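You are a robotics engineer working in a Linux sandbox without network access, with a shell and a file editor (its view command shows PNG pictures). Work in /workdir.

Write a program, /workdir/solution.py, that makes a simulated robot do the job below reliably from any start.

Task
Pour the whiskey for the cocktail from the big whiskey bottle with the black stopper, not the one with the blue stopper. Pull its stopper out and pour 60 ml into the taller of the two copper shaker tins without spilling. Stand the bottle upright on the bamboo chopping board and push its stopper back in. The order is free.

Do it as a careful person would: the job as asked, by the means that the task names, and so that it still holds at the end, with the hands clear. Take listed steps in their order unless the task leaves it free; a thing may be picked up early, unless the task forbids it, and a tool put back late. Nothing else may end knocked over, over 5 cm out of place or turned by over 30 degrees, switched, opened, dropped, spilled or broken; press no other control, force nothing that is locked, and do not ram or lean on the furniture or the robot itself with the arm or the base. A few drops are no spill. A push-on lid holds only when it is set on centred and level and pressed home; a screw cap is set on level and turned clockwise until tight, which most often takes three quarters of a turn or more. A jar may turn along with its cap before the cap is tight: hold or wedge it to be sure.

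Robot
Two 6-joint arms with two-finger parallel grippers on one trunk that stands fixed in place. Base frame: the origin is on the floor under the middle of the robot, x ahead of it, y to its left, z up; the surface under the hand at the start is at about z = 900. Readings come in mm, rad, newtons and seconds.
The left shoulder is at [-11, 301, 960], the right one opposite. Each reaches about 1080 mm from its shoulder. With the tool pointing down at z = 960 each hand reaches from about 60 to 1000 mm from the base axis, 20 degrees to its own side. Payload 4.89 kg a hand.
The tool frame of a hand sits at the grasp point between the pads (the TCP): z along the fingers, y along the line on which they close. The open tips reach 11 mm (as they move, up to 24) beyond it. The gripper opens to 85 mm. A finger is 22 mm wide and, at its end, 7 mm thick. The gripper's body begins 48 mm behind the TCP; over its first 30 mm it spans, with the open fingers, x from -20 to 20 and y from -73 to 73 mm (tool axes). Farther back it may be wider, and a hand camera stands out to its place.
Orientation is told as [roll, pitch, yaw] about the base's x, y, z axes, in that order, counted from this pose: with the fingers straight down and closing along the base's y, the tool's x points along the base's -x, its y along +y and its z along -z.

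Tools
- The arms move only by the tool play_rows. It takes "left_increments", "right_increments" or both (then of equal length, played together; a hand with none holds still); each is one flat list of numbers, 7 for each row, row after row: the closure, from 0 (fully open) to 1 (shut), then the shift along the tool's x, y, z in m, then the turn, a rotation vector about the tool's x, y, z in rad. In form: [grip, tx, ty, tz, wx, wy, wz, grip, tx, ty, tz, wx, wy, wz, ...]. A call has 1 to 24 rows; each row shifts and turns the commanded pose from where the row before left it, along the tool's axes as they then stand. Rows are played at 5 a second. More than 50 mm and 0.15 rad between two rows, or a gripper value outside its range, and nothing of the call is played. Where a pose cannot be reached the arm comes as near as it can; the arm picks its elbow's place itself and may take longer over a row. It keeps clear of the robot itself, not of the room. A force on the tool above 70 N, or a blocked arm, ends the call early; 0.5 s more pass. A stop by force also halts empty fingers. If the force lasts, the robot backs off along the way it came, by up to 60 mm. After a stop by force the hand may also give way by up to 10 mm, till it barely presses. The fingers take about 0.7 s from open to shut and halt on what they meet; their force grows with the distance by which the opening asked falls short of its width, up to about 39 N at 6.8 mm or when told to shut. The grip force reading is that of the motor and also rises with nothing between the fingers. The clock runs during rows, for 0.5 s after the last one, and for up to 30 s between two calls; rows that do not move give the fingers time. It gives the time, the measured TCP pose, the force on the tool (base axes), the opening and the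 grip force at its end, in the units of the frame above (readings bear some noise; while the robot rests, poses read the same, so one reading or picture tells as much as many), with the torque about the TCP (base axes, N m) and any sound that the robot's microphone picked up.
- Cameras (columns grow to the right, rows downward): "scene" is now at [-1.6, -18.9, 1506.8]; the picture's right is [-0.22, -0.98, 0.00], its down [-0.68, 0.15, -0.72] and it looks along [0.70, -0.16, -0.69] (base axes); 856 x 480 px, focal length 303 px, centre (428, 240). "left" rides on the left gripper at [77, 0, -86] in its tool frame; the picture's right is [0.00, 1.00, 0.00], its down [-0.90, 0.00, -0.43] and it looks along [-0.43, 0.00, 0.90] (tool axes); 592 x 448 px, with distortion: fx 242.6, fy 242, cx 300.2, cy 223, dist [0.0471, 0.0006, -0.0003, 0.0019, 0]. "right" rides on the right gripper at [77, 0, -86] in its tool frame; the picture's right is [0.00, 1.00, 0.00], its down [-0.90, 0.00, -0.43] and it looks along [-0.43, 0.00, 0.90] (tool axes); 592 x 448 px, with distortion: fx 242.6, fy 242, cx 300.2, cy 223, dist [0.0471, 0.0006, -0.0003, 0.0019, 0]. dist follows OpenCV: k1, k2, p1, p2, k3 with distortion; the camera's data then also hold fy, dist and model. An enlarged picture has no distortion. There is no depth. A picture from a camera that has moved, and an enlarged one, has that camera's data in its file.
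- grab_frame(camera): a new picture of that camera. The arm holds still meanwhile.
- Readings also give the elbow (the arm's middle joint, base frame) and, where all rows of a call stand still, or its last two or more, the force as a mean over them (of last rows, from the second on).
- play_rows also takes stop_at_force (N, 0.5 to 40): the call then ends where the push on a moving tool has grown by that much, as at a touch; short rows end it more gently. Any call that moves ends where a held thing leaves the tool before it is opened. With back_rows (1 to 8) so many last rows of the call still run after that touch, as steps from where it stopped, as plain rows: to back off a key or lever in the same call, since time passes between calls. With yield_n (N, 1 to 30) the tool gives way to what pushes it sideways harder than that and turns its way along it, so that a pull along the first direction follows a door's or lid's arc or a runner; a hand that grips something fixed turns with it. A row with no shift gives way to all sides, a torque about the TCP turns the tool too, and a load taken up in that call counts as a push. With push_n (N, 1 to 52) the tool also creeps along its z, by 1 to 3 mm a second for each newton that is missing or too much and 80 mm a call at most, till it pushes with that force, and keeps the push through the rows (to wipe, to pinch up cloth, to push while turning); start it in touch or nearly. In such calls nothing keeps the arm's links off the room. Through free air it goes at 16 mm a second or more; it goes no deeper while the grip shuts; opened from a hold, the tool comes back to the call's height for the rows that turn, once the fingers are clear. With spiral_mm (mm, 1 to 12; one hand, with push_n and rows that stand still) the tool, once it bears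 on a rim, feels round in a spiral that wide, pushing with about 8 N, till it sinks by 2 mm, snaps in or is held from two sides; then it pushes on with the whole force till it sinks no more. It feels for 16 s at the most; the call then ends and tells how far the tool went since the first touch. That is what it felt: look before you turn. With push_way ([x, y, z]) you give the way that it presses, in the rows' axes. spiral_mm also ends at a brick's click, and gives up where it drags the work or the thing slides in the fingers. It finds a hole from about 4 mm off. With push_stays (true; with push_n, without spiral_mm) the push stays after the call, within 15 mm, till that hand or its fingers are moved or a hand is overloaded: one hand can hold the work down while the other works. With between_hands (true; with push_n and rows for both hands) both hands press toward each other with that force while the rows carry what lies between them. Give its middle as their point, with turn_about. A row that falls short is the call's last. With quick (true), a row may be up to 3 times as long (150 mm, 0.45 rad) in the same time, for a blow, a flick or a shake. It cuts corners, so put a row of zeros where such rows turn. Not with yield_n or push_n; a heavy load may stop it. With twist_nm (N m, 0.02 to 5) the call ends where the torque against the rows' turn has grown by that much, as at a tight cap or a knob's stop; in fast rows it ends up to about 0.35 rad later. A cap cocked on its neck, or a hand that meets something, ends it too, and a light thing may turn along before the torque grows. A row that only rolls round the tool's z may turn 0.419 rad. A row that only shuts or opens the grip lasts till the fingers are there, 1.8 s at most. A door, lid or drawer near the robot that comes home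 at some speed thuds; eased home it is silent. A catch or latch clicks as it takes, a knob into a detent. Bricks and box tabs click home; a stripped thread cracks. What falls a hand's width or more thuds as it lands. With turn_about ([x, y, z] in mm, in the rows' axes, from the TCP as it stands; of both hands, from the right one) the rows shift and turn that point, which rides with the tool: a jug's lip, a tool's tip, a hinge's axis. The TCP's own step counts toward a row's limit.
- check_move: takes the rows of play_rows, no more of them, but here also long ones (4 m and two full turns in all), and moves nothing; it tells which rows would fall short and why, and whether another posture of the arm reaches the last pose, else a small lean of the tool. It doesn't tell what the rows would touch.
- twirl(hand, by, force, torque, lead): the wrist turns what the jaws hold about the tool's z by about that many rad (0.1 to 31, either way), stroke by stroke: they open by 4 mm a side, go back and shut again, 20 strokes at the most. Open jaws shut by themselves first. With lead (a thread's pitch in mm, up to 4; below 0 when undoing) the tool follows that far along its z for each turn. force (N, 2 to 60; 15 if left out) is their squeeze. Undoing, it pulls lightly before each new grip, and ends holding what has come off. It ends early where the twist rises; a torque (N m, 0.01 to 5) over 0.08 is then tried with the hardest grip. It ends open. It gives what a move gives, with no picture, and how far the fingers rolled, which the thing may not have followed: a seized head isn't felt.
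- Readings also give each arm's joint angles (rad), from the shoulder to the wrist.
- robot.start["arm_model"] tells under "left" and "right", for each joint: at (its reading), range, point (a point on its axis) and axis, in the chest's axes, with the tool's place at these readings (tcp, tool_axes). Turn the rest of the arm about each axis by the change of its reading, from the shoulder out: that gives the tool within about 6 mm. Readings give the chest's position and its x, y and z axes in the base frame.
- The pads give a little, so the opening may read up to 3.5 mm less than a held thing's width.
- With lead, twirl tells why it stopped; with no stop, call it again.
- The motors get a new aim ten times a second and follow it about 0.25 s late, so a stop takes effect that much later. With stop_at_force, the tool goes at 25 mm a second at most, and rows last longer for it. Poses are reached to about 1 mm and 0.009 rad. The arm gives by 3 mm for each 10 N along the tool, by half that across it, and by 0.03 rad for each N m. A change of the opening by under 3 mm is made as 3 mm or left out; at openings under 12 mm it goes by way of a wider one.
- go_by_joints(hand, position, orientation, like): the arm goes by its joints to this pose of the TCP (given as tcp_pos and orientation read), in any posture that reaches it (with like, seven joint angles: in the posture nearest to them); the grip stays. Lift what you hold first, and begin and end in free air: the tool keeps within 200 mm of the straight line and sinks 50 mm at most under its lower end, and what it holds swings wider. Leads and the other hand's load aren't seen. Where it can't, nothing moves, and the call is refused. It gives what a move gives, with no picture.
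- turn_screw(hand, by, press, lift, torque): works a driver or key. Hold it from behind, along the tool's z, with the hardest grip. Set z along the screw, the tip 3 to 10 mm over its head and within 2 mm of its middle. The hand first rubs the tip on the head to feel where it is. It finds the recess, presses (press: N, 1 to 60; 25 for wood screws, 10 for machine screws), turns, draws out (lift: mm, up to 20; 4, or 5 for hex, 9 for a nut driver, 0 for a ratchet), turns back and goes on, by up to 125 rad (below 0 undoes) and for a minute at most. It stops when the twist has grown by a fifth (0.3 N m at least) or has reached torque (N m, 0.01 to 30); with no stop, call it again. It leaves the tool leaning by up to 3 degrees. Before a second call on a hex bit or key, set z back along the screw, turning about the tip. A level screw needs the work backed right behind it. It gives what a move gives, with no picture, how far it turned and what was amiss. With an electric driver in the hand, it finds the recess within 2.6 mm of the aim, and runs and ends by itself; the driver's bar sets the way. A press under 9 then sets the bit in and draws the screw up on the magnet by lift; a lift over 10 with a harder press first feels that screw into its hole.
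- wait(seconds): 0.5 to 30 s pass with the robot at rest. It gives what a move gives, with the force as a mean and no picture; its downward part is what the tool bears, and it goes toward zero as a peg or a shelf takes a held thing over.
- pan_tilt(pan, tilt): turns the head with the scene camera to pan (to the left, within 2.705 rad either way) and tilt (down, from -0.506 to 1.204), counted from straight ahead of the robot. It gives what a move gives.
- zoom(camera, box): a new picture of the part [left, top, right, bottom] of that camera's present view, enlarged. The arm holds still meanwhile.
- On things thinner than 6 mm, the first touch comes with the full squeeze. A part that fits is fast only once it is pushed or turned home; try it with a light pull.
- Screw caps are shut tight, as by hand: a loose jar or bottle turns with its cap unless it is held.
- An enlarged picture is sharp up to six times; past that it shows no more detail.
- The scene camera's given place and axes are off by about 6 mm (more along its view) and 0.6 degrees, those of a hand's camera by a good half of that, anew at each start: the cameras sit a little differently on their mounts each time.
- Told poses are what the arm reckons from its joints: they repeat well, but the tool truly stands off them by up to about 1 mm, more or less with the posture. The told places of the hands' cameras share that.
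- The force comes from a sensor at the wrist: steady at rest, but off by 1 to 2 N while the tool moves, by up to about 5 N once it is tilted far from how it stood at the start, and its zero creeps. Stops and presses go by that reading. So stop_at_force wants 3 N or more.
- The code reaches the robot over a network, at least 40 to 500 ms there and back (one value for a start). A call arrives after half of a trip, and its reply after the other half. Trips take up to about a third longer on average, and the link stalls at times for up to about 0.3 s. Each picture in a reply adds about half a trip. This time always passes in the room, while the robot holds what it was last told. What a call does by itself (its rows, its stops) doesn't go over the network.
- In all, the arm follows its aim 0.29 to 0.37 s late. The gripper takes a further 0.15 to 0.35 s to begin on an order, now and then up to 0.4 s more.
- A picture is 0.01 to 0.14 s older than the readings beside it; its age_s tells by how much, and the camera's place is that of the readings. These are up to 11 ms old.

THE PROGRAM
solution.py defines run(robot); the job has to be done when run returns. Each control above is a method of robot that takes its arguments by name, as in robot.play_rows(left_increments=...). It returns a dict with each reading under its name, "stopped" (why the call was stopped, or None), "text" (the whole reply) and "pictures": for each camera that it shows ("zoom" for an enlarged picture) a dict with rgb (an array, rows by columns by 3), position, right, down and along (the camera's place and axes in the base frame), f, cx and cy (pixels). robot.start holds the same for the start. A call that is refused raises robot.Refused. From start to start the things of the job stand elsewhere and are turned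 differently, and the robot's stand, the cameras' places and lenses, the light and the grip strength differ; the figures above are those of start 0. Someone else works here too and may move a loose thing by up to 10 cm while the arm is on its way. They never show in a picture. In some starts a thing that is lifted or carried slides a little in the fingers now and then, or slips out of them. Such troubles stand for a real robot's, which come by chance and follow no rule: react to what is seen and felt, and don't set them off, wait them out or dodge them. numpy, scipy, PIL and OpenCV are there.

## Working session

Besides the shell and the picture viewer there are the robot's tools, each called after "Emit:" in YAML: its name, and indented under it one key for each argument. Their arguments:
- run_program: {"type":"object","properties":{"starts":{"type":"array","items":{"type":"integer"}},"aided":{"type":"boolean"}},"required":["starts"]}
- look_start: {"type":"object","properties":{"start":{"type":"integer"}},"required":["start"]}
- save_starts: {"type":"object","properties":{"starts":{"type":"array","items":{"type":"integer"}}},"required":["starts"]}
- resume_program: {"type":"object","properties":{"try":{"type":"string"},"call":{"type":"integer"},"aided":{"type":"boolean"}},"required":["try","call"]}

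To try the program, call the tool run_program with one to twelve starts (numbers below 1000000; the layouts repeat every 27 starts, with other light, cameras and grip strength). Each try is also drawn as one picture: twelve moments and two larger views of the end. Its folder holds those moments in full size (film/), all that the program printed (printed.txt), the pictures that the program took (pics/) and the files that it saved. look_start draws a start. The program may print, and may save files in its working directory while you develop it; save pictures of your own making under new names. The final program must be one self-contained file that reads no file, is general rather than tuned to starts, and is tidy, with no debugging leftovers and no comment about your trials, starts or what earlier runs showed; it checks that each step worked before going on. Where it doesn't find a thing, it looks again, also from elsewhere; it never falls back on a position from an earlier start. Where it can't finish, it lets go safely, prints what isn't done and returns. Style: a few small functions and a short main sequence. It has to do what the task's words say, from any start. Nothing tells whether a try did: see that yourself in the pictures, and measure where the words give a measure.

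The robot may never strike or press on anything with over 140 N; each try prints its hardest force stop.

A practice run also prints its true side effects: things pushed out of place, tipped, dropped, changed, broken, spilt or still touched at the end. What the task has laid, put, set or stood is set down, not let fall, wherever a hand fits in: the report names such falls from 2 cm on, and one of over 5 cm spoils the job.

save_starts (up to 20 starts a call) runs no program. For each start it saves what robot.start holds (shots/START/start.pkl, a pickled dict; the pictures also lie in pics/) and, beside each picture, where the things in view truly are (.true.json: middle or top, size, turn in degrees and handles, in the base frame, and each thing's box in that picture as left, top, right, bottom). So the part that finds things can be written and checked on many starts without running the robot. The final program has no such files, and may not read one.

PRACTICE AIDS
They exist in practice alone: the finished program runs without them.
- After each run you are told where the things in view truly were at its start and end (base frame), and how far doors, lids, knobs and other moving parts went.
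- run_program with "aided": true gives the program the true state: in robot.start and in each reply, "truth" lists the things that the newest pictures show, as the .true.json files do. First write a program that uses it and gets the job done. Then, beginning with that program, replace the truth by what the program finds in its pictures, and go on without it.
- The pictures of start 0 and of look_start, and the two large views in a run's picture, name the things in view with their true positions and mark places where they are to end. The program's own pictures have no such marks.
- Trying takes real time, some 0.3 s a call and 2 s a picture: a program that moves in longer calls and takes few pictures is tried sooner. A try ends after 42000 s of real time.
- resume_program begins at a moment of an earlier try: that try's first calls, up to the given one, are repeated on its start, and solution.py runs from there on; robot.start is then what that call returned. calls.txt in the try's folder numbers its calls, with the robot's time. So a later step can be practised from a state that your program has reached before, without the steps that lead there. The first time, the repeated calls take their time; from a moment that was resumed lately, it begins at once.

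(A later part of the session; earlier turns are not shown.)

```bash
cd /workdir && cat build.sh && cat src/a_base.py src/b_vision.py
```

```text
#!/bin/bash
# build.sh dry|wet|final [extra]
cd /workdir
cat src/a_base.py src/b_vision.py src/c_steps.py > solution.py
if [ $1 != final ]; then cat src/z_debug.py >> solution.py; [ $1 = dry ] && echo "DRY=True" >> solution.py || echo "DRY=False" >> solution.py; fi
[ -n "$2" ] && cat $2 >> solution.py
python3 -m py_compile solution.py
"""Pour 60 ml from the black-stoppered whiskey bottle into the tall shaker tin.

The left hand carries the bottle by its neck to the chopping board, takes it there by
its body and pours. The right hand draws the stopper, keeps it and pushes it back.
The amount is read from the level in the bottle, held up before the head camera.

Lengths are in mm and angles in degrees. A pose is a 4 x 4 matrix. A hand's pose has x
along the fingers and y along their closing line; the bottle's pose has its origin in
the middle of the foot, z up its axis and x along its wide side, away from the hand.
"""
import cv2
import numpy as np
from scipy.spatial.transform import Rotation

WANTED_ML = 60.0
COUNTER_Z, BOARD_Z = 900.0, 918.0
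TIN_HEIGHT, TIN_RADIUS = 176.0, 45.5

# The bottle; heights are above its foot.
HALF_WIDTH, HALF_DEPTH, CORNER = 51.9, 29.0, 14.4
BAND_Z, BAND_WIDTH = 236.5, 28.5        # the green band round the neck
MOUTH_Z, STOPPER_TOP = 258.0, 274.0
STOPPER_OUTLINE = np.array([[9.5, 0], [9.5, -17.5], [17.5, -17.5], [17.5, -32.5],
                            [-17.5, -32.5], [-17.5, -17.5], [-9.5, -17.5], [-9.5, 0]])
CORK_REACH = 35.0                       # of the cork's tip beyond the grasp point
NECK_GAP, BODY_GAP, STOPPER_GAP = 29.0, 57.0, 35.0
ML_PER_MM = 4.7

UP = np.array([0.0, 0.0, 1.0])
HOUSING_CORNER = np.array([-108.0, 0.0, -98.0, 1.0])    # of a hand's camera, seen from the side
TOOL_AXES = np.array([[0.0, 0.0, 1.0], [0.0, 1.0, 0.0], [-1.0, 0.0, 0.0]])


class Trouble(Exception):
    """A step did not work."""


# ---------------------------------------------------------------- poses and hands

def heading(azimuth):
    return np.array([np.cos(np.radians(azimuth)), np.sin(np.radians(azimuth)), 0.0])


def pose(place, azimuth=0.0, pitch=0.0):
    """The pose at place, turned left by azimuth and then tipped forward by pitch."""
    out = np.eye(4)
    out[:3, :3] = Rotation.from_euler("ZY", [azimuth, pitch], degrees=True).as_matrix()
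    out[:3, 3] = place
    return out


def raised(at, height):
    return pose(UP * height) @ at


def drawn_back(at, distance):
    return at @ pose([-distance, 0, 0])


def turn_between(a, b):
    return Rotation.from_matrix(a[:3, :3].T @ b[:3, :3]).as_rotvec()


def eased(poses, speed):
    """Poses for single rows along the given ones, starting and ending gently."""
    legs = list(zip(poses, poses[1:]))
    lengths = [max(np.linalg.norm(b[:3, 3] - a[:3, 3]), 300 * np.linalg.norm(turn_between(a, b)), 0.01)
               for a, b in legs]
    count = int(np.ceil(sum(lengths) / speed)) + 2
    steps = np.minimum(np.minimum(np.arange(count), np.arange(count)[::-1]) + 1, 3)
    out = []
    for t in np.interp(np.cumsum(steps) / steps.sum() * sum(lengths),
                       np.cumsum([0] + lengths), np.arange(len(poses))):
        leg = min(int(t), len(legs) - 1)
        (a, b), part = legs[leg], t - leg
        between = a + (b - a) * part
        between[:3, :3] = a[:3, :3] @ Rotation.from_rotvec(turn_between(a, b) * part).as_matrix()
        out.append(between)
    return out


class Hand:
    """One arm: `at` is where it is, `aim` where it was last sent."""

    def __init__(self, robot, side):
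        self.robot, self.side, self.aim, self.closure, self.heard = robot, side, None, 0.0, ""
        self.read(robot.start)

    def read(self, reply):
        self.at = pose(reply[self.side + "_tcp_pos"])
        turn = Rotation.from_euler("xyz", reply[self.side + "_orientation"]).as_matrix()
        self.at[:3, :3] = turn @ pose([0, 0, 0], 0, 90)[:3, :3]
        self.gap = reply[self.side + "_finger_gap"]
        self.heard += reply.get("heard") or ""
        self.force = np.array(reply.get(self.side + "_mean force", reply[self.side + "_force"]))
        if (self.aim is None or reply["stopped"] or np.abs(self.at - self.aim)[:3, 3].max() > 2.5
                or np.linalg.norm(turn_between(self.at, self.aim)) > 0.025):
            self.aim = self.at.copy()
        return reply

    def rows(self, poses):
        numbers = []
        for a, b in zip([self.aim] + poses, poses):
            shift = a[:3, :3].T @ (b[:3, 3] - a[:3, 3]) / 1000
            numbers += [self.closure, *(shift @ TOOL_AXES), *(turn_between(a, b) @ TOOL_AXES)]
        return {self.side + "_increments": [float(n) for n in numbers]}

    def play(self, poses, **feel):
        """One row for each pose. Returns why the hand stopped early, or None."""
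        for first in range(0, len(poses), 24):
            part = poses[first:first + 24]
            reply = self.robot.play_rows(**self.rows(part), **feel)
            self.aim = part[-1]
            if self.read(reply)["stopped"]:
                return reply["stopped"]
        return None

    def go(self, *poses, speed=25.0):
        """Go as near to the last pose as the arm gets."""
        return self.play(eased([self.aim, *poses], speed))

    def move(self, *poses, speed=32.0):
        """Go through free air; speed is in mm a row."""
        stopped = self.go(*poses, speed=speed)
        if stopped or np.linalg.norm(self.at[:3, 3] - poses[-1][:3, 3]) > 8:
            raise Trouble(f"the {self.side} hand did not get through ({stopped or 'out of reach'})")

    def feel(self, goal, force, speed=2.5):
        """Go toward goal until something is touched; tells whether it was."""
        return self.play(eased([self.aim, goal], speed), stop_at_force=force) is not None

    def reaches(self, *poses):
        return "every row is in reach" in self.robot.check_move(**self.rows(list(poses)))["text"]

    def jaws(self, opening):
        self.closure = 1 - opening / 85
        self.play([self.aim] * 2)

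    def holds(self, width):
        return self.closure == 1 and abs(self.gap - width) < 3.5

    def rest(self, seconds=0.5):
        self.read(self.robot.wait(seconds=seconds))


# ---------------------------------------------------------------- pictures

def pixels(picture, points):
    offset = np.asarray(points, float) - picture["position"]
    depth = np.maximum(offset @ picture["along"], 1.0)
    x, y = offset @ picture["right"] / depth, offset @ picture["down"] / depth
    if "dist" in picture:
        k1, k2, p1, p2, _ = picture["dist"]
        r2 = x * x + y * y
        bulge = 1 + r2 * (k1 + r2 * k2)
        x, y = (x * bulge + 2 * p1 * x * y + p2 * (r2 + 2 * x * x),
                y * bulge + 2 * p2 * x * y + p1 * (r2 + 2 * y * y))
    return picture["cx"] + picture["f"] * x, picture["cy"] + picture.get("fy", picture["f"]) * y


def sample(picture, image, points):
    """The values of an image of the picture's size at a grid of points in the room."""
    u, v = pixels(picture, points)
    return cv2.remap(image, u.astype(np.float32), v.astype(np.float32), cv2.INTER_LINEAR)


def grid(origin, across, columns, down, rows):
    return origin + np.asarray(columns)[None, :, None] * across + np.asarray(rows)[:, None, None] * down


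def level_grid(xs, ys, height):
    return grid(UP * height, heading(0), xs, heading(90), ys)


def sideways(picture, points):
    """The level direction square to the camera's line of sight, to its left."""
    left = np.cross(UP, points - picture["position"])
    return left / np.linalg.norm(left, axis=-1, keepdims=True)


def ramp(values, low, high):
    return np.clip((values - low) / (high - low), 0, 1).astype(np.float32)


def tints(colour):
    """How far each pixel has each of the colours that tell the things apart, 0 to 1."""
    red, green, blue = np.moveaxis(colour, -1, 0)
    total = red + green + blue + 0.08
    out = {"green": ramp((green - red) / total, 0.02, 0.10) * ramp((green - blue) / total, -0.05, -0.01),
           "blue": ramp((blue - green) / total, 0.04, 0.12),
           "amber": ramp((red - blue) / total, 0.10, 0.34),
           "white": ramp(colour.min(-1), 0.45, 0.7)}
    out["black"] = ramp(colour.max(-1), 0.45, 0.28) * (1 - out["blue"]) * (1 - out["amber"])
    return out


class Cameras:
    """Takes pictures and adds "colour", balanced so that the marble top is white."""

    def __init__(self, robot):
        self.robot, self.white, self.last = robot, {}, {}
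        for name, picture in robot.start["pictures"].items():
            rgb = picture["rgb"].reshape(-1, 3).astype(np.float32)
            rgb = rgb[rgb.max(1) < 252]
            self.white[name] = np.median(rgb[rgb.min(1) >= np.percentile(rgb.min(1), 85)], axis=0)

    def balanced(self, name, picture):
        return dict(picture, colour=picture["rgb"].astype(np.float32) / self.white[name])

    def look(self, name):
        self.last[name] = self.balanced(name, self.robot.grab_frame(camera=name)["pictures"][name])
        return self.last[name]

    def turn_head(self, target):
        x, y, z = np.asarray(target) - UP * 1550
        self.robot.pan_tilt(pan=float(np.arctan2(y, x)), tilt=float(np.arctan2(-z, np.hypot(x, y))))
        return self.look("scene")

    def zoom(self, name, target, span):
        """An enlargement, span mm high at target. The camera stands as at its last look."""
        picture = self.last[name]
        size = np.array(picture["rgb"].shape[1::-1])
        share = span / np.linalg.norm(target - picture["position"]) * picture["f"] / size[1]
        half = size / 2 * np.clip(share, 1 / 6, 0.9)
        middle = np.clip(pixels(picture, target), half, size - half)
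        box = [int(n) for n in (*(middle - half), *(middle + half))]
        return self.balanced(name, self.robot.zoom(camera=name, box=box)["pictures"]["zoom"])


# ---------------------------------------------------------------- finding things

# What a bottle looks like from the side, part by part: its tint, its height,
# offsets from the axis where that tint is, and offsets where it is not.
OPEN_RYE = [("green", 232, (-10, 0, 10), (-24, 24)), ("not green", 268, (-8, 0, 8), ()),
            ("not green", 200, (-12, 0, 12), ()), ("not green", 175, (-20, 0, 20), ())]
RYE = [("black", 268, (-11, 0, 11), (-28, 28)), *OPEN_RYE]
WHEAT = [("blue", 268, (-11, 0, 11), (-28, 28)), ("blue", 232, (-10, 0, 10), (-24, 24))]
BITTERS = [("black", 164, (-8, 0, 8), (-24, 24)), ("black", 112, (-16, 0, 16), (-36, 36)),
           ("not green", 112, (-16, 0, 16), ()), ("white", 50, (-14, 0, 14), ())]


def find_bottle(picture, parts):
    """Roughly where the foot of such a bottle stands, or None."""
    feet = level_grid(np.arange(350, 1100, 5.0), np.arange(-500, 350, 3.0), COUNTER_Z)
    left, tint, score = sideways(picture, feet), tints(picture["colour"]), 1
    tint["green"] = cv2.morphologyEx(tint["green"], cv2.MORPH_CLOSE, np.ones((5, 5)))
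    tint["not green"] = 1 - tint["green"]
    for name, height, inside, outside in parts:
        shown = [sample(picture, tint[name], feet + UP * height + left * offset) for offset in inside + outside]
        part = np.mean(shown[:len(inside)], axis=0) - sum(shown[len(inside):]) / 2.5
        score = score * np.clip(part + 0.1 * (name == "white"), 0, 1) ** 0.5
    score = cv2.GaussianBlur(score, (0, 0), 1.0)
    return feet[np.unravel_index(score.argmax(), score.shape)] if score.max() > 0.3 else None


def span_of(profile, places, level):
    """The first and the last place where the profile passes level."""
    above = np.flatnonzero(profile > level)
    if len(above) == 0 or above[0] == 0 or above[-1] == len(profile) - 1:
        return None
    return np.array([np.interp(level, profile[[outer, inner]], places[[outer, inner]])
                     for outer, inner in ((above[0] - 1, above[0]), (above[-1] + 1, above[-1]))])


def find_band(picture, near, reach, stoppered=False):
    """The middle and the width of the neck's band as seen in the upright plane through near."""
    left = sideways(picture, near)
    across, heights = np.arange(-reach, reach, 0.33), np.arange(-55, 75, 0.33)
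    colour = sample(picture, picture["colour"], grid(near, left, across, UP, heights))
    tint = tints(cv2.GaussianBlur(colour, (0, 0), 1))
    mask = cv2.morphologyEx((tint["green"] > 0.5).astype(np.uint8), cv2.MORPH_OPEN, np.ones((5, 5)))
    mask = cv2.morphologyEx(mask, cv2.MORPH_CLOSE, np.ones((13, 13)))
    found = []
    for x, y, w, h, area in cv2.connectedComponentsWithStats(mask)[2][1:]:
        if not (45 < w < 170 and 0.4 < h / w < 1.0 and area > 0.6 * w * h) or min(x, y) < 10:
            continue
        head = tint["black"][y + h // 2 + w: y + h // 2 + int(1.25 * w), x:x + w]
        if stoppered and (head.size == 0 or head.mean() < 0.5):
            continue
        columns, rows = slice(x - 10, x + w + 10), slice(y - 10, y + h + 10)
        excess = np.maximum(colour[rows, columns, 1] - colour[rows, columns, 0], 0) * (tint["green"][rows, columns] > 0)
        wide = np.percentile(excess, 75, axis=0)
        tall = np.percentile(excess[:, 10 + w // 5:10 + w - w // 5], 75, axis=1)
        sides = span_of(wide, across[columns], 0.4 * np.median(wide[10:-10]))
        ends = span_of(tall, heights[rows], 0.5 * np.median(tall[10:-10]))
        if sides is not None and ends is not None:
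            found.append((near + left * sides.mean() + UP * ends.mean(), sides[1] - sides[0]))
    return min(found, key=lambda band: np.linalg.norm(band[0] - near), default=None)


def find_outline(picture, foot, heights):
    """The bottle's right and left edge between those heights, as offsets from its axis."""
    across = np.arange(-72, 72, 0.25)
    strip = sample(picture, picture["colour"],
                   grid(foot, sideways(picture, foot), across, UP, np.arange(*heights)))
    profile = cv2.GaussianBlur(strip.mean(0, keepdims=True), (0, 0), 1.5)[0]
    edges = span_of(np.abs(np.gradient(profile, across, axis=0)).max(1), across, 0.025)
    if edges is None:
        raise Trouble("the bottle's outline is not to be seen")
    return edges


def outline_width(slant, distance):
    """How wide the bottle looks from that far when its wide side is turned by slant."""
    cos, sin, edges = np.cos(np.radians(slant)), np.sin(np.radians(slant)), []
    for x, y in np.array([[1, 1], [1, -1], [-1, 1], [-1, -1]]) * [HALF_WIDTH - CORNER, HALF_DEPTH - CORNER]:
        edges += [(x * cos - y * sin + side) * distance / (distance + x * sin + y * cos) for side in (-CORNER, CORNER)]
    return np.ptp(edges, axis=0)


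def find_level(picture, foot, edge):
    """The height of the whiskey, read just inside the bottle's right edge, beside the label."""
    left = sideways(picture, foot)
    heights = np.arange(40, 200, 0.1)
    front = foot + np.cross(UP, left) * (HALF_DEPTH - 4.5)
    strip = sample(picture, picture["colour"], grid(front, left, 0.95 * edge + np.arange(3, 8, 0.25), UP, heights))
    red, _, blue = np.moveaxis(strip, -1, 0)
    amber = ((red - blue) / (strip.sum(-1) + 0.3)).mean(1)
    step = np.argmax(np.cumsum(amber - (amber[:200].mean() + amber[-200:].mean()) / 2))
    if not 60 < step < len(heights) - 60 or amber[step - 50:step].mean() < amber[step:step + 50].mean() + 0.08:
        raise Trouble("the whiskey's level is not to be seen")
    below, above = amber[step - 45:step - 20].mean(), amber[step + 20:step + 45].mean()
    return foot[2] + heights[step - 20] + 0.1 * ramp(amber[step - 20:step + 20], above, below).sum()


def view_error(picture, hand):
    """The shift that corrects what is seen beside the hand, from the lowest corner of its camera's housing."""
    offsets = np.arange(-35, 35, 0.5)
    corner = (hand @ HOUSING_CORNER)[:3]
    shade = sample(picture, picture["colour"], grid(corner, hand[:3, 0], offsets, hand[:3, 2], offsets)).mean(-1)
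    dark = np.argwhere(cv2.GaussianBlur(shade, (0, 0), 1) < 0.6 * np.median(shade[:8]))
    if len(dark) < 100:
        raise Trouble("the hand is not to be seen")
    up, forward = offsets[0] + 0.5 * dark[:6].mean(0)
    return -forward * hand[:3, 0] - up * hand[:3, 2]


def find_lean(picture, bottle):
    """By how much the bottle's long edges are tipped beyond those of the given pose."""
    leans, across, along = np.arange(-9, 9.01, 0.1), np.arange(-120, 62, 0.4), np.arange(-75.0, 75.0)
    sharpness = []
    for lean in leans:
        face = bottle @ pose([0, -HALF_DEPTH, 90], 0, lean)
        strip = sample(picture, picture["colour"], grid(face[:3, 3], face[:3, 0], across, face[:3, 2], along))
        sharpness.append(np.square(np.diff(strip.mean(0), axis=0)).sum())
    if max(sharpness) < 2 * np.median(sharpness):
        raise Trouble("the bottle's edges are not to be seen")
    return leans[cv2.GaussianBlur(np.array([sharpness]), (0, 0), 2).argmax()]


def find_cork(picture, hand):
    """The pose of the cork's tip in a hand that is seen along its closing line, before the wall."""
    step = 0.25
    across, along = np.arange(-58, 58, step), np.arange(-40, 75, step)
    colour = sample(picture, picture["colour"], grid(hand[:3, 3], hand[:3, 2], across, hand[:3, 0], along))
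    wall = np.linspace(colour[:, :15].mean(1), colour[:, -15:].mean(1), len(across), axis=1)
    solid = ramp((np.abs(colour - wall) / (wall + 0.02)).max(-1), 0.08, 0.25)
    solid = cv2.morphologyEx(solid, cv2.MORPH_CLOSE, np.ones((7, 7)))
    tip, fits = np.array([140, 220]), []
    for lean in np.arange(-25, 25.1, 0.5):
        corners = STOPPER_OUTLINE @ pose([0, 0, 0], lean)[:2, :2] / step + tip
        shape = cv2.fillPoly(np.zeros((250, 280), np.float32), [np.round(corners * 16).astype(np.int32)], 1, shift=4)
        edges = shape - cv2.GaussianBlur(shape, (0, 0), 4)
        _, fit, _, corner = cv2.minMaxLoc(cv2.matchTemplate(solid, edges, cv2.TM_CCORR))
        fits.append((fit / np.maximum(edges, 0).sum(), lean, *(tip + corner)))
    fit, lean, column, row = max(fits)
    finger = span_of(solid[row - 190:row - 160].mean(0), across, 0.9)
    if finger is None or fit < 0.25 or abs(across[column] - finger.mean()) > 14:
        raise Trouble("the stopper is not to be seen between the fingers")
    return pose([CORK_REACH, 0, across[column] - finger.mean()], 0, -90 - lean)


def rim_scores(picture, middles):
    """How well a dark mouth of the tall tin's size and height shows at each of these places."""
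    shade = np.log(cv2.GaussianBlur(picture["colour"].mean(-1), (0, 0), 0.6) + 0.05)
    seen = np.ones_like(shade)
    steps = []
    for way in map(heading, range(0, 360, 10)):
        outside, inside = middles + way * (TIN_RADIUS + 2), middles + way * (TIN_RADIUS - 4)
        step = sample(picture, shade, outside) - sample(picture, shade, inside)
        steps.append(ramp(step, 0, 0.8) * sample(picture, seen, outside))
    return np.mean(steps, axis=0)


def find_tin(picture, near, reach):
    """The middle of the tall tin's rim, or None."""
    for half, step in ((reach, 3.0), (6, 0.5)):
        offsets = np.arange(-half, half + step, step)
        middles = level_grid(near[0] + offsets, near[1] + offsets, COUNTER_Z + TIN_HEIGHT)
        scores = cv2.GaussianBlur(rim_scores(picture, middles), (0, 0), 1 / step)
        near = middles[np.unravel_index(scores.argmax(), scores.shape)]
    return near if scores.max() > 0.55 else None


def find_board(picture):
    """Places on the board with room for the bottle's foot, their room, and what lies on the board."""
    step = 3.0
    places = level_grid(np.arange(290, 900, step), np.arange(-300, 550, step), BOARD_Z)
    colour = cv2.GaussianBlur(sample(picture, picture["colour"], places), (0, 0), 1.5) + 0.03
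    red, green, blue = np.moveaxis(colour, -1, 0)
    wood = ((blue < 0.6 * red) & (green > 0.55 * red) & (green < 0.85 * red) & (red > 0.4)).astype(np.uint8)
    count, labels, stats, _ = cv2.connectedComponentsWithStats(cv2.morphologyEx(wood, cv2.MORPH_OPEN, np.ones((9, 9))))
    if count < 2 or stats[1:, 4].max() * step ** 2 < 40000:
        return None
    board = labels == 1 + stats[1:, 4].argmax()
    hues = np.log(np.dstack([red, (green / red) ** 3, blue / red]))
    bare = board & (np.abs(hues - np.median(hues[board], axis=0)).max(-1) < 0.3)
    whole = cv2.fillConvexPoly(np.zeros_like(wood), cv2.convexHull(cv2.findNonZero(board.astype(np.uint8))), 1)
    clutter = (cv2.erode(whole, np.ones((11, 11))) > 0) & ~bare
    clutter = cv2.morphologyEx(clutter.astype(np.uint8), cv2.MORPH_OPEN, np.ones((3, 3))) > 0
    room = cv2.distanceTransform(((whole > 0) & ~clutter).astype(np.uint8), cv2.DIST_L2, 5) * step
    roomy = room[::3, ::3] > 60
    return places[::3, ::3][roomy], room[::3, ::3][roomy], places[::3, ::3][clutter[::3, ::3]]
```

```bash
cd /workdir && cat src/c_steps.py
```

```text
# ---------------------------------------------------------------- moving the bottle

SIDE_GRIP = pose([-21, 0, 105], 0, 20)      # the left hand on the bottle's body
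PARKED = pose([470, -470, 1380], 0, 90)     # the right hand out of the way
SHOW_AT = np.array([440.0, 0.0, 1440.0])    # the bottle's foot before the head camera


class Scene:
    """The robot, and what is known of the things."""

    def __init__(self, robot):
        self.robot = robot
        self.left, self.right = Hand(robot, "left"), Hand(robot, "right")
        self.cameras = Cameras(robot)
        self.neighbours = []    # feet of the other bottles
        self.foot = None        # where the bottle stands, or last stood
        self.azimuth = None     # from which the left hand takes it there
        self.ready = False      # it stands on the board with its wide side along that azimuth
        self.hold = None        # its pose in the left hand
        self.open = False       # its stopper is out
        self.tin = None         # the middle of the tall tin's rim
        self.scale = None       # true lengths on the held bottle over those that the head camera sees
        self.full = None        # the level's depth below the band before the first portion
        self.late = 0.0         # how much farther than reckoned the bottle has to be tipped
        self.poured = 0.0


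def off_line(points, start, way, length):
    """How far the points lie, seen from above, from the line that runs from start along way."""
    offset = (np.asarray(points) - start)[..., :2]
    along = np.clip(offset @ way[:2], 0, length)
    return np.linalg.norm(offset - along[..., None] * way[:2], axis=-1)


def survey(scene):
    """Find the three bottles with the head camera, else with the left hand's."""
    cameras = scene.cameras
    scene.left.go(raised(scene.left.aim, max(1330 - scene.left.aim[2, 3], 0)), pose([400, 330, 1330], 0, 90), speed=32)
    for y in (-100, 150, -350, None):
        if y is None:
            scene.left.move(pose([480, 150, 1400], -35, 60))
            picture = cameras.look("left")
        else:
            target = np.array([700, y, 1090])
            cameras.turn_head(target)
            picture = cameras.zoom("scene", target, 560)
        scene.foot = find_bottle(picture, OPEN_RYE if scene.open else RYE)
        others = [find_bottle(picture, parts) for parts in (WHEAT, BITTERS)]
        scene.neighbours = [foot for foot in others if foot is not None]
        if scene.foot is not None:
            return
    raise Trouble("the bottle with the black stopper is not to be seen")


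def sight_bottle(scene):
    """Look at the neck with the left hand's camera. Returns how far the bottle stands off."""
    picture = scene.cameras.look("left")
    near, eye = scene.foot + UP * BAND_Z, picture["position"]
    for reach in (170, 50):
        if reach == 50:
            picture = scene.cameras.zoom("left", near + UP * 12, 120)
        band = find_band(picture, near, reach, stoppered=not scene.open)
        if band is None:
            raise Trouble("the bottle's neck is not to be seen")
        near = eye + (band[0] - eye) * BAND_WIDTH / band[1]
    front = 1 - BAND_WIDTH / 2 / np.linalg.norm((near - eye)[:2])
    height = eye[2] + (near - eye)[2] * front - BAND_Z
    before, scene.foot = scene.foot, np.r_[near[:2], min(COUNTER_Z, BOARD_Z, key=lambda z: abs(z - height))]
    return np.linalg.norm(scene.foot - before)


def neck_grip(foot, azimuth, pitch):
    return drawn_back(pose(foot + UP * 232, azimuth, pitch), 3)


def plan_neck_grip(scene):
    """The azimuth and pitch of a grip that keeps clear of the other bottles and, if any does, is in reach."""
    def cost(azimuth):
        room = off_line([*scene.neighbours, np.zeros(3)], scene.foot, -heading(azimuth), 250).min()
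        return abs(azimuth + 45) - 3 * min(room, 115)

    choices = [(azimuth, pitch) for azimuth in sorted(range(-85, -4, 10), key=cost)[:6] for pitch in (30, 22, 15)]
    for choice in choices:
        grip = neck_grip(scene.foot, *choice)
        if scene.left.reaches(drawn_back(grip, 170), drawn_back(grip, -8), raised(grip, 40)):
            return choice
    return choices[0]


def close_in(scene):
    """Go toward the neck, looking twice on the way. Returns the grip's azimuth and pitch."""
    for _ in range(5):
        choice = plan_neck_grip(scene)
        for distance, allowed in ((170, 25), (60, 15)):
            scene.left.move(drawn_back(neck_grip(scene.foot, *choice), distance))
            if sight_bottle(scene) > allowed:
                break
        else:
            return choice
    raise Trouble("the bottle does not stay in its place")


def lift_by_neck(scene):
    left = scene.left
    left.jaws(70)
    azimuth, pitch = close_in(scene)
    grip = neck_grip(scene.foot, azimuth, pitch)
    left.move(drawn_back(grip, 45))
    if left.feel(grip, 6, speed=5):
        raise Trouble("the hand met something on its way to the neck")
    left.jaws(0)
    if not left.holds(NECK_GAP):
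        raise Trouble("the fingers missed the neck")
    scene.hold, scene.azimuth = np.linalg.inv(grip) @ pose(scene.foot, azimuth), azimuth
    carry(scene, pose(scene.foot + UP * 25, azimuth), speed=8)
    height = next((h for h in (310, 200, 120, 70) if left.reaches(raised(grip, h + 10))), 35)
    inward = -heading(azimuth) * 160 * (height < 310)
    carry(scene, pose(scene.foot + UP * height, azimuth), pose(scene.foot + UP * 310 + inward, azimuth))


def carry(scene, *places, speed=26.0):
    """Move the held bottle through these poses of its own."""
    gap = scene.left.gap
    scene.left.move(*(place @ np.linalg.inv(scene.hold) for place in places), speed=speed)
    if not scene.left.holds(gap):
        raise Trouble("the bottle slipped out")


def measure_turn(scene):
    """The angle from the hand's azimuth to the bottle's wide side, from three outlines."""
    foot, turns, scales = SHOW_AT - UP * 125, np.arange(-90.0, 90.0), np.linspace(0.94, 1.06, 25)[:, None]
    misfit = (40 * (scales - 1)) ** 2
    scene.cameras.turn_head(SHOW_AT)
    for azimuth in (-20, -62, -104):
        carry(scene, pose(foot, azimuth))
        picture = scene.cameras.zoom("scene", foot + UP * 120, 330)
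        width = np.ptp(find_outline(picture, foot, (60, 130)))
        misfit = misfit + (scales * outline_width(azimuth + turns - 90, foot[0] - picture["position"][0]) - width) ** 2
    if misfit.min() > 40:
        raise Trouble("the bottle's outline does not fit its shape")
    return turns[misfit.min(0).argmin()]


def look_at_board(scene):
    for y in (100, 300, -100):
        board = find_board(scene.cameras.turn_head([550, y, BOARD_Z]))
        if board is not None and len(board[0]):
            return board
    raise Trouble("no free place is to be seen on the chopping board")


def choose_place(scene, turn):
    """A free place on the board, the azimuth for the grip on the body there, and that of the neck grip."""
    places, room, clutter = look_at_board(scene)
    options = []
    for azimuth in range(-95, -14, 5):
        neck_azimuth = (azimuth - turn + 145) % 180 - 145
        lanes = [off_line([*clutter, np.zeros(3)], place, -heading(azimuth), 300).min() for place in places]
        strain = 0.1 * abs(azimuth + 60) + max(abs(neck_azimuth + 55) - 45, 0)
        worth = np.minimum(room, 80) + np.minimum(lanes, 55) - 0.05 * places[:, 1] - strain
        for x in (490, 530, 570):
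            best = (worth - 0.05 * np.abs(places[:, 0] - x)).argmax()
            options.append((0.05 * x - worth[best], azimuth, neck_azimuth, best))
    for _, azimuth, neck_azimuth, best in sorted(options):
        place = places[best]
        down = pose(place, neck_azimuth) @ np.linalg.inv(scene.hold)
        cramped = place + [-30, 10, 0]
        views = [body_view(cramped, a) for a in (neck_azimuth, other_side(azimuth), azimuth)]
        if scene.left.reaches(down, *views, drawn_back(pose(cramped, azimuth), 80) @ SIDE_GRIP):
            return place, azimuth, neck_azimuth
    raise Trouble("no free place on the chopping board is in reach")


def let_go(scene):
    scene.left.jaws(85)
    scene.hold = None
    scene.left.go(pose(-heading(scene.azimuth) * 80) @ scene.left.aim)


def set_down(scene, feel_from=110):
    """Lower the held bottle over scene.foot till it bears, and let it go."""
    left, place = scene.left, pose(scene.foot, scene.azimuth)
    height = min((left.at @ scene.hold)[2, 3] - scene.foot[2], 300)
    carry(scene, raised(place, height), raised(place, min(height, feel_from)), speed=22)
    left.rest()
    hanging = left.force[2]
    for goal, speed in ((min(height, 30), 5), (-20, 2), (-20, 2), (-20, 2)):
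        if left.feel(raised(place, goal) @ np.linalg.inv(scene.hold), 5, speed):
            left.go(raised(left.aim, -2.5))
            left.rest()
            if left.force[2] > hanging + 4:
                return let_go(scene)
    raise Trouble("nothing was felt under the bottle")


def bring_to_board(scene):
    """Stand the bottle on the board with a narrow side toward the left hand."""
    survey(scene)
    lift_by_neck(scene)
    scene.foot, azimuth, scene.azimuth = choose_place(scene, measure_turn(scene))
    set_down(scene)
    scene.azimuth, scene.ready = azimuth, True


def body_view(foot, azimuth):
    """Where the left hand looks from before it takes the body."""
    return pose(foot, azimuth) @ pose([-98, 0, 110]) @ SIDE_GRIP


def other_side(azimuth):
    return azimuth - 50 if azimuth > -65 else azimuth + 50


def locate_bottle(scene):
    """Sight the neck from two sides, so that the error in the camera's place drops out."""
    place, sights = scene.foot, []
    for azimuth in (other_side(scene.azimuth), scene.azimuth):
        now = np.degrees(np.arctan2(scene.left.aim[1, 0], scene.left.aim[0, 0]))
        scene.left.move(*(body_view(place, a) for a in np.linspace(now, azimuth, 5)))
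        if sight_bottle(scene) > 28:
            raise Trouble("the bottle has been moved")
        sights.append((scene.foot[:2], pose(place, azimuth)[:2, :2]))
    (first, first_turn), (second, second_turn) = sights
    error = np.linalg.solve(first_turn - second_turn, first - second)
    if np.linalg.norm(error) > 18:
        raise Trouble("the bottle has been moved")
    scene.foot = np.r_[second - second_turn @ error, BOARD_Z]


def take_body(scene):
    """Grip the bottle across its thickness as it stands on the board."""
    left = scene.left
    if scene.hold is not None:
        return
    if not scene.ready:
        bring_to_board(scene)
    locate_bottle(scene)
    bottle = pose(scene.foot, scene.azimuth)
    left.move(drawn_back(bottle, 80) @ SIDE_GRIP, drawn_back(bottle, 55) @ SIDE_GRIP)
    left.feel(bottle @ SIDE_GRIP, 5, speed=4)
    if np.linalg.norm((left.at - bottle @ SIDE_GRIP)[:3, 3]) > 6:
        raise Trouble("the hand met something on its way to the body")
    left.jaws(0)
    if not left.holds(BODY_GAP):
        raise Trouble("the fingers do not lie flat on the bottle")
    scene.hold = np.linalg.inv(left.at) @ bottle


# ---------------------------------------------------------------- the stopper

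def draw_stopper(scene):
    take_body(scene)
    right = scene.right
    grip = pose(scene.foot + UP * (STOPPER_TOP + 3), scene.azimuth, 90)
    right.move(raised(grip, 65), raised(grip, 35))
    if right.feel(grip, 6, speed=5):
        raise Trouble("the hand met something on its way to the stopper")
    right.jaws(0)
    if not right.holds(STOPPER_GAP):
        raise Trouble("the fingers missed the stopper")
    right.move(raised(grip, 45), speed=3)
    if not right.holds(STOPPER_GAP):
        raise Trouble("the stopper slipped out of the fingers")
    scene.open = True
    right.go(raised(grip, 65), PARKED, speed=32)


def measure_cork(scene):
    """Show the stopper to the head camera. Returns the pose of the cork's tip in the right hand."""
    place = np.array([430.0, -200.0, 1410.0])
    x, y, z = place - scene.cameras.turn_head(place)["position"]
    sight = pose(place, np.degrees(np.arctan2(y, x)), np.degrees(np.arctan2(-z, np.hypot(x, y))))
    scene.right.move(sight @ pose([0, 0, 0], -90, 90))
    if not scene.right.holds(STOPPER_GAP):
        raise Trouble("the stopper slipped out of the fingers")
    return find_cork(scene.cameras.zoom("scene", place - UP * 17, 140), scene.right.at)


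def seat_stopper(scene):
    """Feel the cork into the mouth, push it down and let it go."""
    right = scene.right
    touch = pose(scene.foot + UP * MOUTH_Z, scene.azimuth) @ np.linalg.inv(measure_cork(scene))
    right.move(raised(touch, 45), raised(touch, 20))
    right.rest()
    if not right.feel(raised(touch, -25), 5, speed=2):
        raise Trouble("the bottle was not felt under the cork")
    if right.at[2, 3] > touch[2, 3] - 10:
        down = list(-right.at[2, :3] @ TOOL_AXES)
        if "sank" not in (right.play([right.aim] * 3, push_n=25, spiral_mm=7, push_way=down) or ""):
            raise Trouble("the cork did not find the mouth")
    if "snap" not in right.heard and np.linalg.norm((right.at[:3, 3] - scene.foot)[:2]) > 14:
        raise Trouble("the cork sank beside the neck")
    right.jaws(70)
    scene.open = False
    right.go(raised(right.aim, 50))


def push_stopper(scene):
    take_body(scene)
    right = scene.right
    if scene.open:
        right.heard = ""
        seat_stopper(scene)
    if "snap" not in right.heard:
        top = pose(scene.foot + UP * (STOPPER_TOP + 24), scene.azimuth, 90)
        right.move(raised(top, 25))
        right.jaws(0)
        right.feel(raised(top, -10), 5, speed=2)
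        right.play([right.aim] * 10, push_n=50)
        right.go(raised(top, 35))
    if "snap" not in right.heard:
        raise Trouble("the stopper did not snap home")
    right.go(PARKED, speed=32)
    let_go(scene)
    scene.left.move(body_view(scene.foot, scene.azimuth))
    if sight_bottle(scene) > 20:
        raise Trouble("the bottle has been moved")


# ---------------------------------------------------------------- pouring

READY_TILT = 68.0       # short of pouring, however full the bottle is


def flow_tilt(ullage):
    """The tilt at which whiskey starts to run when its level stands that far below the band."""
    return 78.7 + (ullage - 85.5) / 5.25


def tilt_for(portion):
    """How far beyond that tilt one tip has to go to pour so many ml."""
    return (max(portion, 0) / 3.65) ** (2 / 3)


def sight_band(scene, picture):
    """Where the head camera sees the front of the held bottle's band."""
    neck = (scene.left.at @ scene.hold @ [0, 0, BAND_Z, 1])[:3]
    band = find_band(picture, neck + np.cross(UP, sideways(picture, neck)) * BAND_WIDTH / 2, 60)
    if band is None or abs(band[0][2] - neck[2]) > 40:
        raise Trouble("the bottle has slid far in the fingers")
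    return band[0]


def lift_by_body(scene):
    take_body(scene)
    go_to_tin(scene)
    carry(scene, pose(scene.foot + UP * 25, scene.azimuth), speed=8)
    carry(scene, pose(scene.foot + UP * 200, scene.azimuth))
    neck = scene.foot + UP * (200 + BAND_Z)
    scene.cameras.turn_head(neck)
    sight_band(scene, scene.cameras.zoom("scene", neck, 220))


def read_ullage(scene):
    """Hold the bottle up straight, however it has slid. Returns the level's depth below the band."""
    left = scene.left
    for _ in range(6):
        carry(scene, pose(SHOW_AT, -90))
        scene.cameras.turn_head(SHOW_AT + UP * 110)
        left.rest()
        foot = (left.at @ scene.hold)[:3, 3]
        picture = scene.cameras.zoom("scene", foot + UP * 125, 350)
        band, edges = sight_band(scene, picture), find_outline(picture, foot, (25, 60))
        offset = (band - foot) @ sideways(picture, foot) - edges.mean()
        neck = pose([foot[0], *band[1:]] + view_error(picture, left.at), -90, np.degrees(-offset / (BAND_Z - 42)))
        before, scene.hold = scene.hold, np.linalg.inv(left.at) @ neck @ pose(-UP * BAND_Z)
        if np.linalg.norm((np.linalg.inv(scene.hold) - SIDE_GRIP)[:3, 3]) > 27:
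            raise Trouble("the bottle has slid far in the fingers")
        if np.linalg.norm(turn_between(before, scene.hold)) < 0.025 and abs(before - scene.hold)[:3, 3].max() < 6:
            scene.scale = scene.scale or outline_width(0, foot[0] - picture["position"][0]) / np.ptp(edges)
            return scene.scale * (band[2] - find_level(picture, foot, edges[0] + 0.45 * offset))
    raise Trouble("the bottle keeps sliding in the fingers")


def go_to_tin(scene):
    """Find the tall tin with the right hand's camera and bring that hand to watch it."""
    for shift in ([0, 0, 0], [60, 170, 0], [-60, -130, 0]):
        scene.right.move(pose(shift) @ PARKED)
        scene.tin = find_tin(scene.cameras.look("right"), [520, -280], 330)
        if scene.tin is not None:
            scene.right.move(pose(scene.tin + [60, -190, 250], 0, 90))
            tin_stays(scene)
            return
    raise Trouble("the tall shaker tin is not to be seen")


def tin_stays(scene):
    """Look at the tin again; tells whether it stands where it stood."""
    tin = find_tin(scene.cameras.look("right"), scene.tin, 150)
    if tin is None:
        raise Trouble("the tall shaker tin is not to be seen")
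    before, scene.tin = scene.tin, tin
    return np.linalg.norm(tin - before) < 8


def over_tin(scene, tilt):
    """The bottle's pose with its neck just over the tin's rim and its body clear of the other bottles."""
    azimuth = max((-90, -75, -60, -45), key=lambda a: min(
        off_line([*scene.neighbours, np.zeros(3)], scene.tin, -heading(a), 270).min(), 90))
    return pose(scene.tin - heading(azimuth) * TIN_RADIUS + UP * 38, azimuth, tilt) @ pose(-UP * (MOUTH_Z - 34))


def true_up(scene):
    """Take the held bottle's tilt from a picture. Tells whether it was about as believed."""
    bottle = scene.left.at @ scene.hold
    middle = (bottle @ [0, 0, 125, 1])[:3]
    scene.cameras.turn_head(middle)
    lean = find_lean(scene.cameras.zoom("scene", middle, 230), bottle)
    scene.hold = pose([0, 0, 0], 0, lean) @ scene.hold
    return abs(lean) < 1.5


def lower_to_tin(scene):
    """Bring the neck over the tin, tipped a little short of pouring."""
    for _ in range(4):
        carry(scene, raised(over_tin(scene, 50), 190))
        if not tin_stays(scene):
            continue
        carry(scene, raised(over_tin(scene, READY_TILT), 50), over_tin(scene, READY_TILT), speed=18)
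        for _ in range(3):
            steady = true_up(scene)
            if not tin_stays(scene):
                break
            if steady:
                return
            carry(scene, over_tin(scene, READY_TILT))
        carry(scene, raised(scene.left.at @ scene.hold, 130))
    raise Trouble("the tin or the bottle does not stay in its place")


def tip(scene, start, beyond):
    """Tip the bottle for a moment that far beyond the tilt at which it starts to run."""
    rise = (1 - np.cos(np.linspace(0, np.pi, 6))) / 2
    up = np.r_[np.linspace(READY_TILT, start - 8, 5)[:-1], start - 8 + (beyond + 8) * rise]
    places = [over_tin(scene, tilt) for tilt in np.r_[up[1:], [up[-1]] * 3, up[::-1]]]
    if scene.left.play([place @ np.linalg.inv(scene.hold) for place in places]):
        scene.left.go(places[0] @ np.linalg.inv(scene.hold))


def pour(scene):
    """Pour in portions, each sized from the level that the one before has left."""
    lift_by_body(scene)
    ullage = read_ullage(scene)
    scene.full = scene.full or ullage
    for _ in range(10):
        scene.poured = (ullage - scene.full) * ML_PER_MM
        missing = WANTED_ML - scene.poured
        if missing < 3:
            return set_down(scene)
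        beyond = tilt_for(missing if missing < 30 else 0.55 * missing)
        lower_to_tin(scene)
        tip(scene, flow_tilt(ullage) + scene.late, beyond)
        carry(scene, raised(over_tin(scene, READY_TILT), 50), raised(over_tin(scene, 50), 190), speed=20)
        before, ullage = ullage, read_ullage(scene)
        scene.late += beyond - tilt_for((ullage - before) * ML_PER_MM)
    raise Trouble("the whiskey does not run")


# ---------------------------------------------------------------- the job

def recover(scene):
    """After a trouble: stand the bottle down if it is held, and bring both hands clear."""
    left, right = scene.left, scene.right
    if not scene.open:
        right.jaws(70)
    right.go(raised(right.aim, max(1265 - right.aim[2, 3], 0)), PARKED)
    if scene.hold is not None:
        left.jaws(0)
    if scene.hold is None or left.gap < 15:
        left.jaws(85)
        left.go(drawn_back(left.aim, 85))
        scene.hold, scene.ready = None, False
        return
    offset = (left.at @ scene.hold)[:3, 3] - scene.foot
    if np.linalg.norm(offset[:2]) > 30:
        left.go(raised(left.aim, np.clip(300 - offset[2], 0, 190)))
    elif offset[2] < 3:
        return let_go(scene)
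    set_down(scene, feel_from=300)


def lay_stopper_down(scene):
    places = look_at_board(scene)[0]
    over = pose(places[(places[:, 0] + places[:, 1]).argmin()] + UP * 320, 0, 90)
    scene.right.move(over, raised(over, -250))
    if scene.right.feel(raised(over, -300), 4):
        scene.right.jaws(70)
    scene.right.go(over)


def attempt(scene, step):
    """Do a step, starting it afresh after a trouble. Tells whether it was done."""
    for _ in range(5):
        try:
            step(scene)
            return True
        except (Trouble, scene.robot.Refused) as trouble:
            print("Trouble:", trouble)
            recover(scene)
    return False


def run(robot):
    scene = Scene(robot)
    poured = closed = False
    try:
        scene.right.go(PARKED, speed=32)
        if attempt(scene, draw_stopper):
            poured = attempt(scene, pour)
            closed = attempt(scene, push_stopper)
        if scene.open and scene.right.holds(STOPPER_GAP):
            lay_stopper_down(scene)
    except (Trouble, robot.Refused) as trouble:
        print("Trouble:", trouble)
    if not poured:
        print(f"Not done: pouring {WANTED_ML:.0f} ml; {scene.poured:.0f} ml were measured out.")
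    if not closed:
        print("Not done: standing the bottle on the board with its stopper pushed back in.")
```

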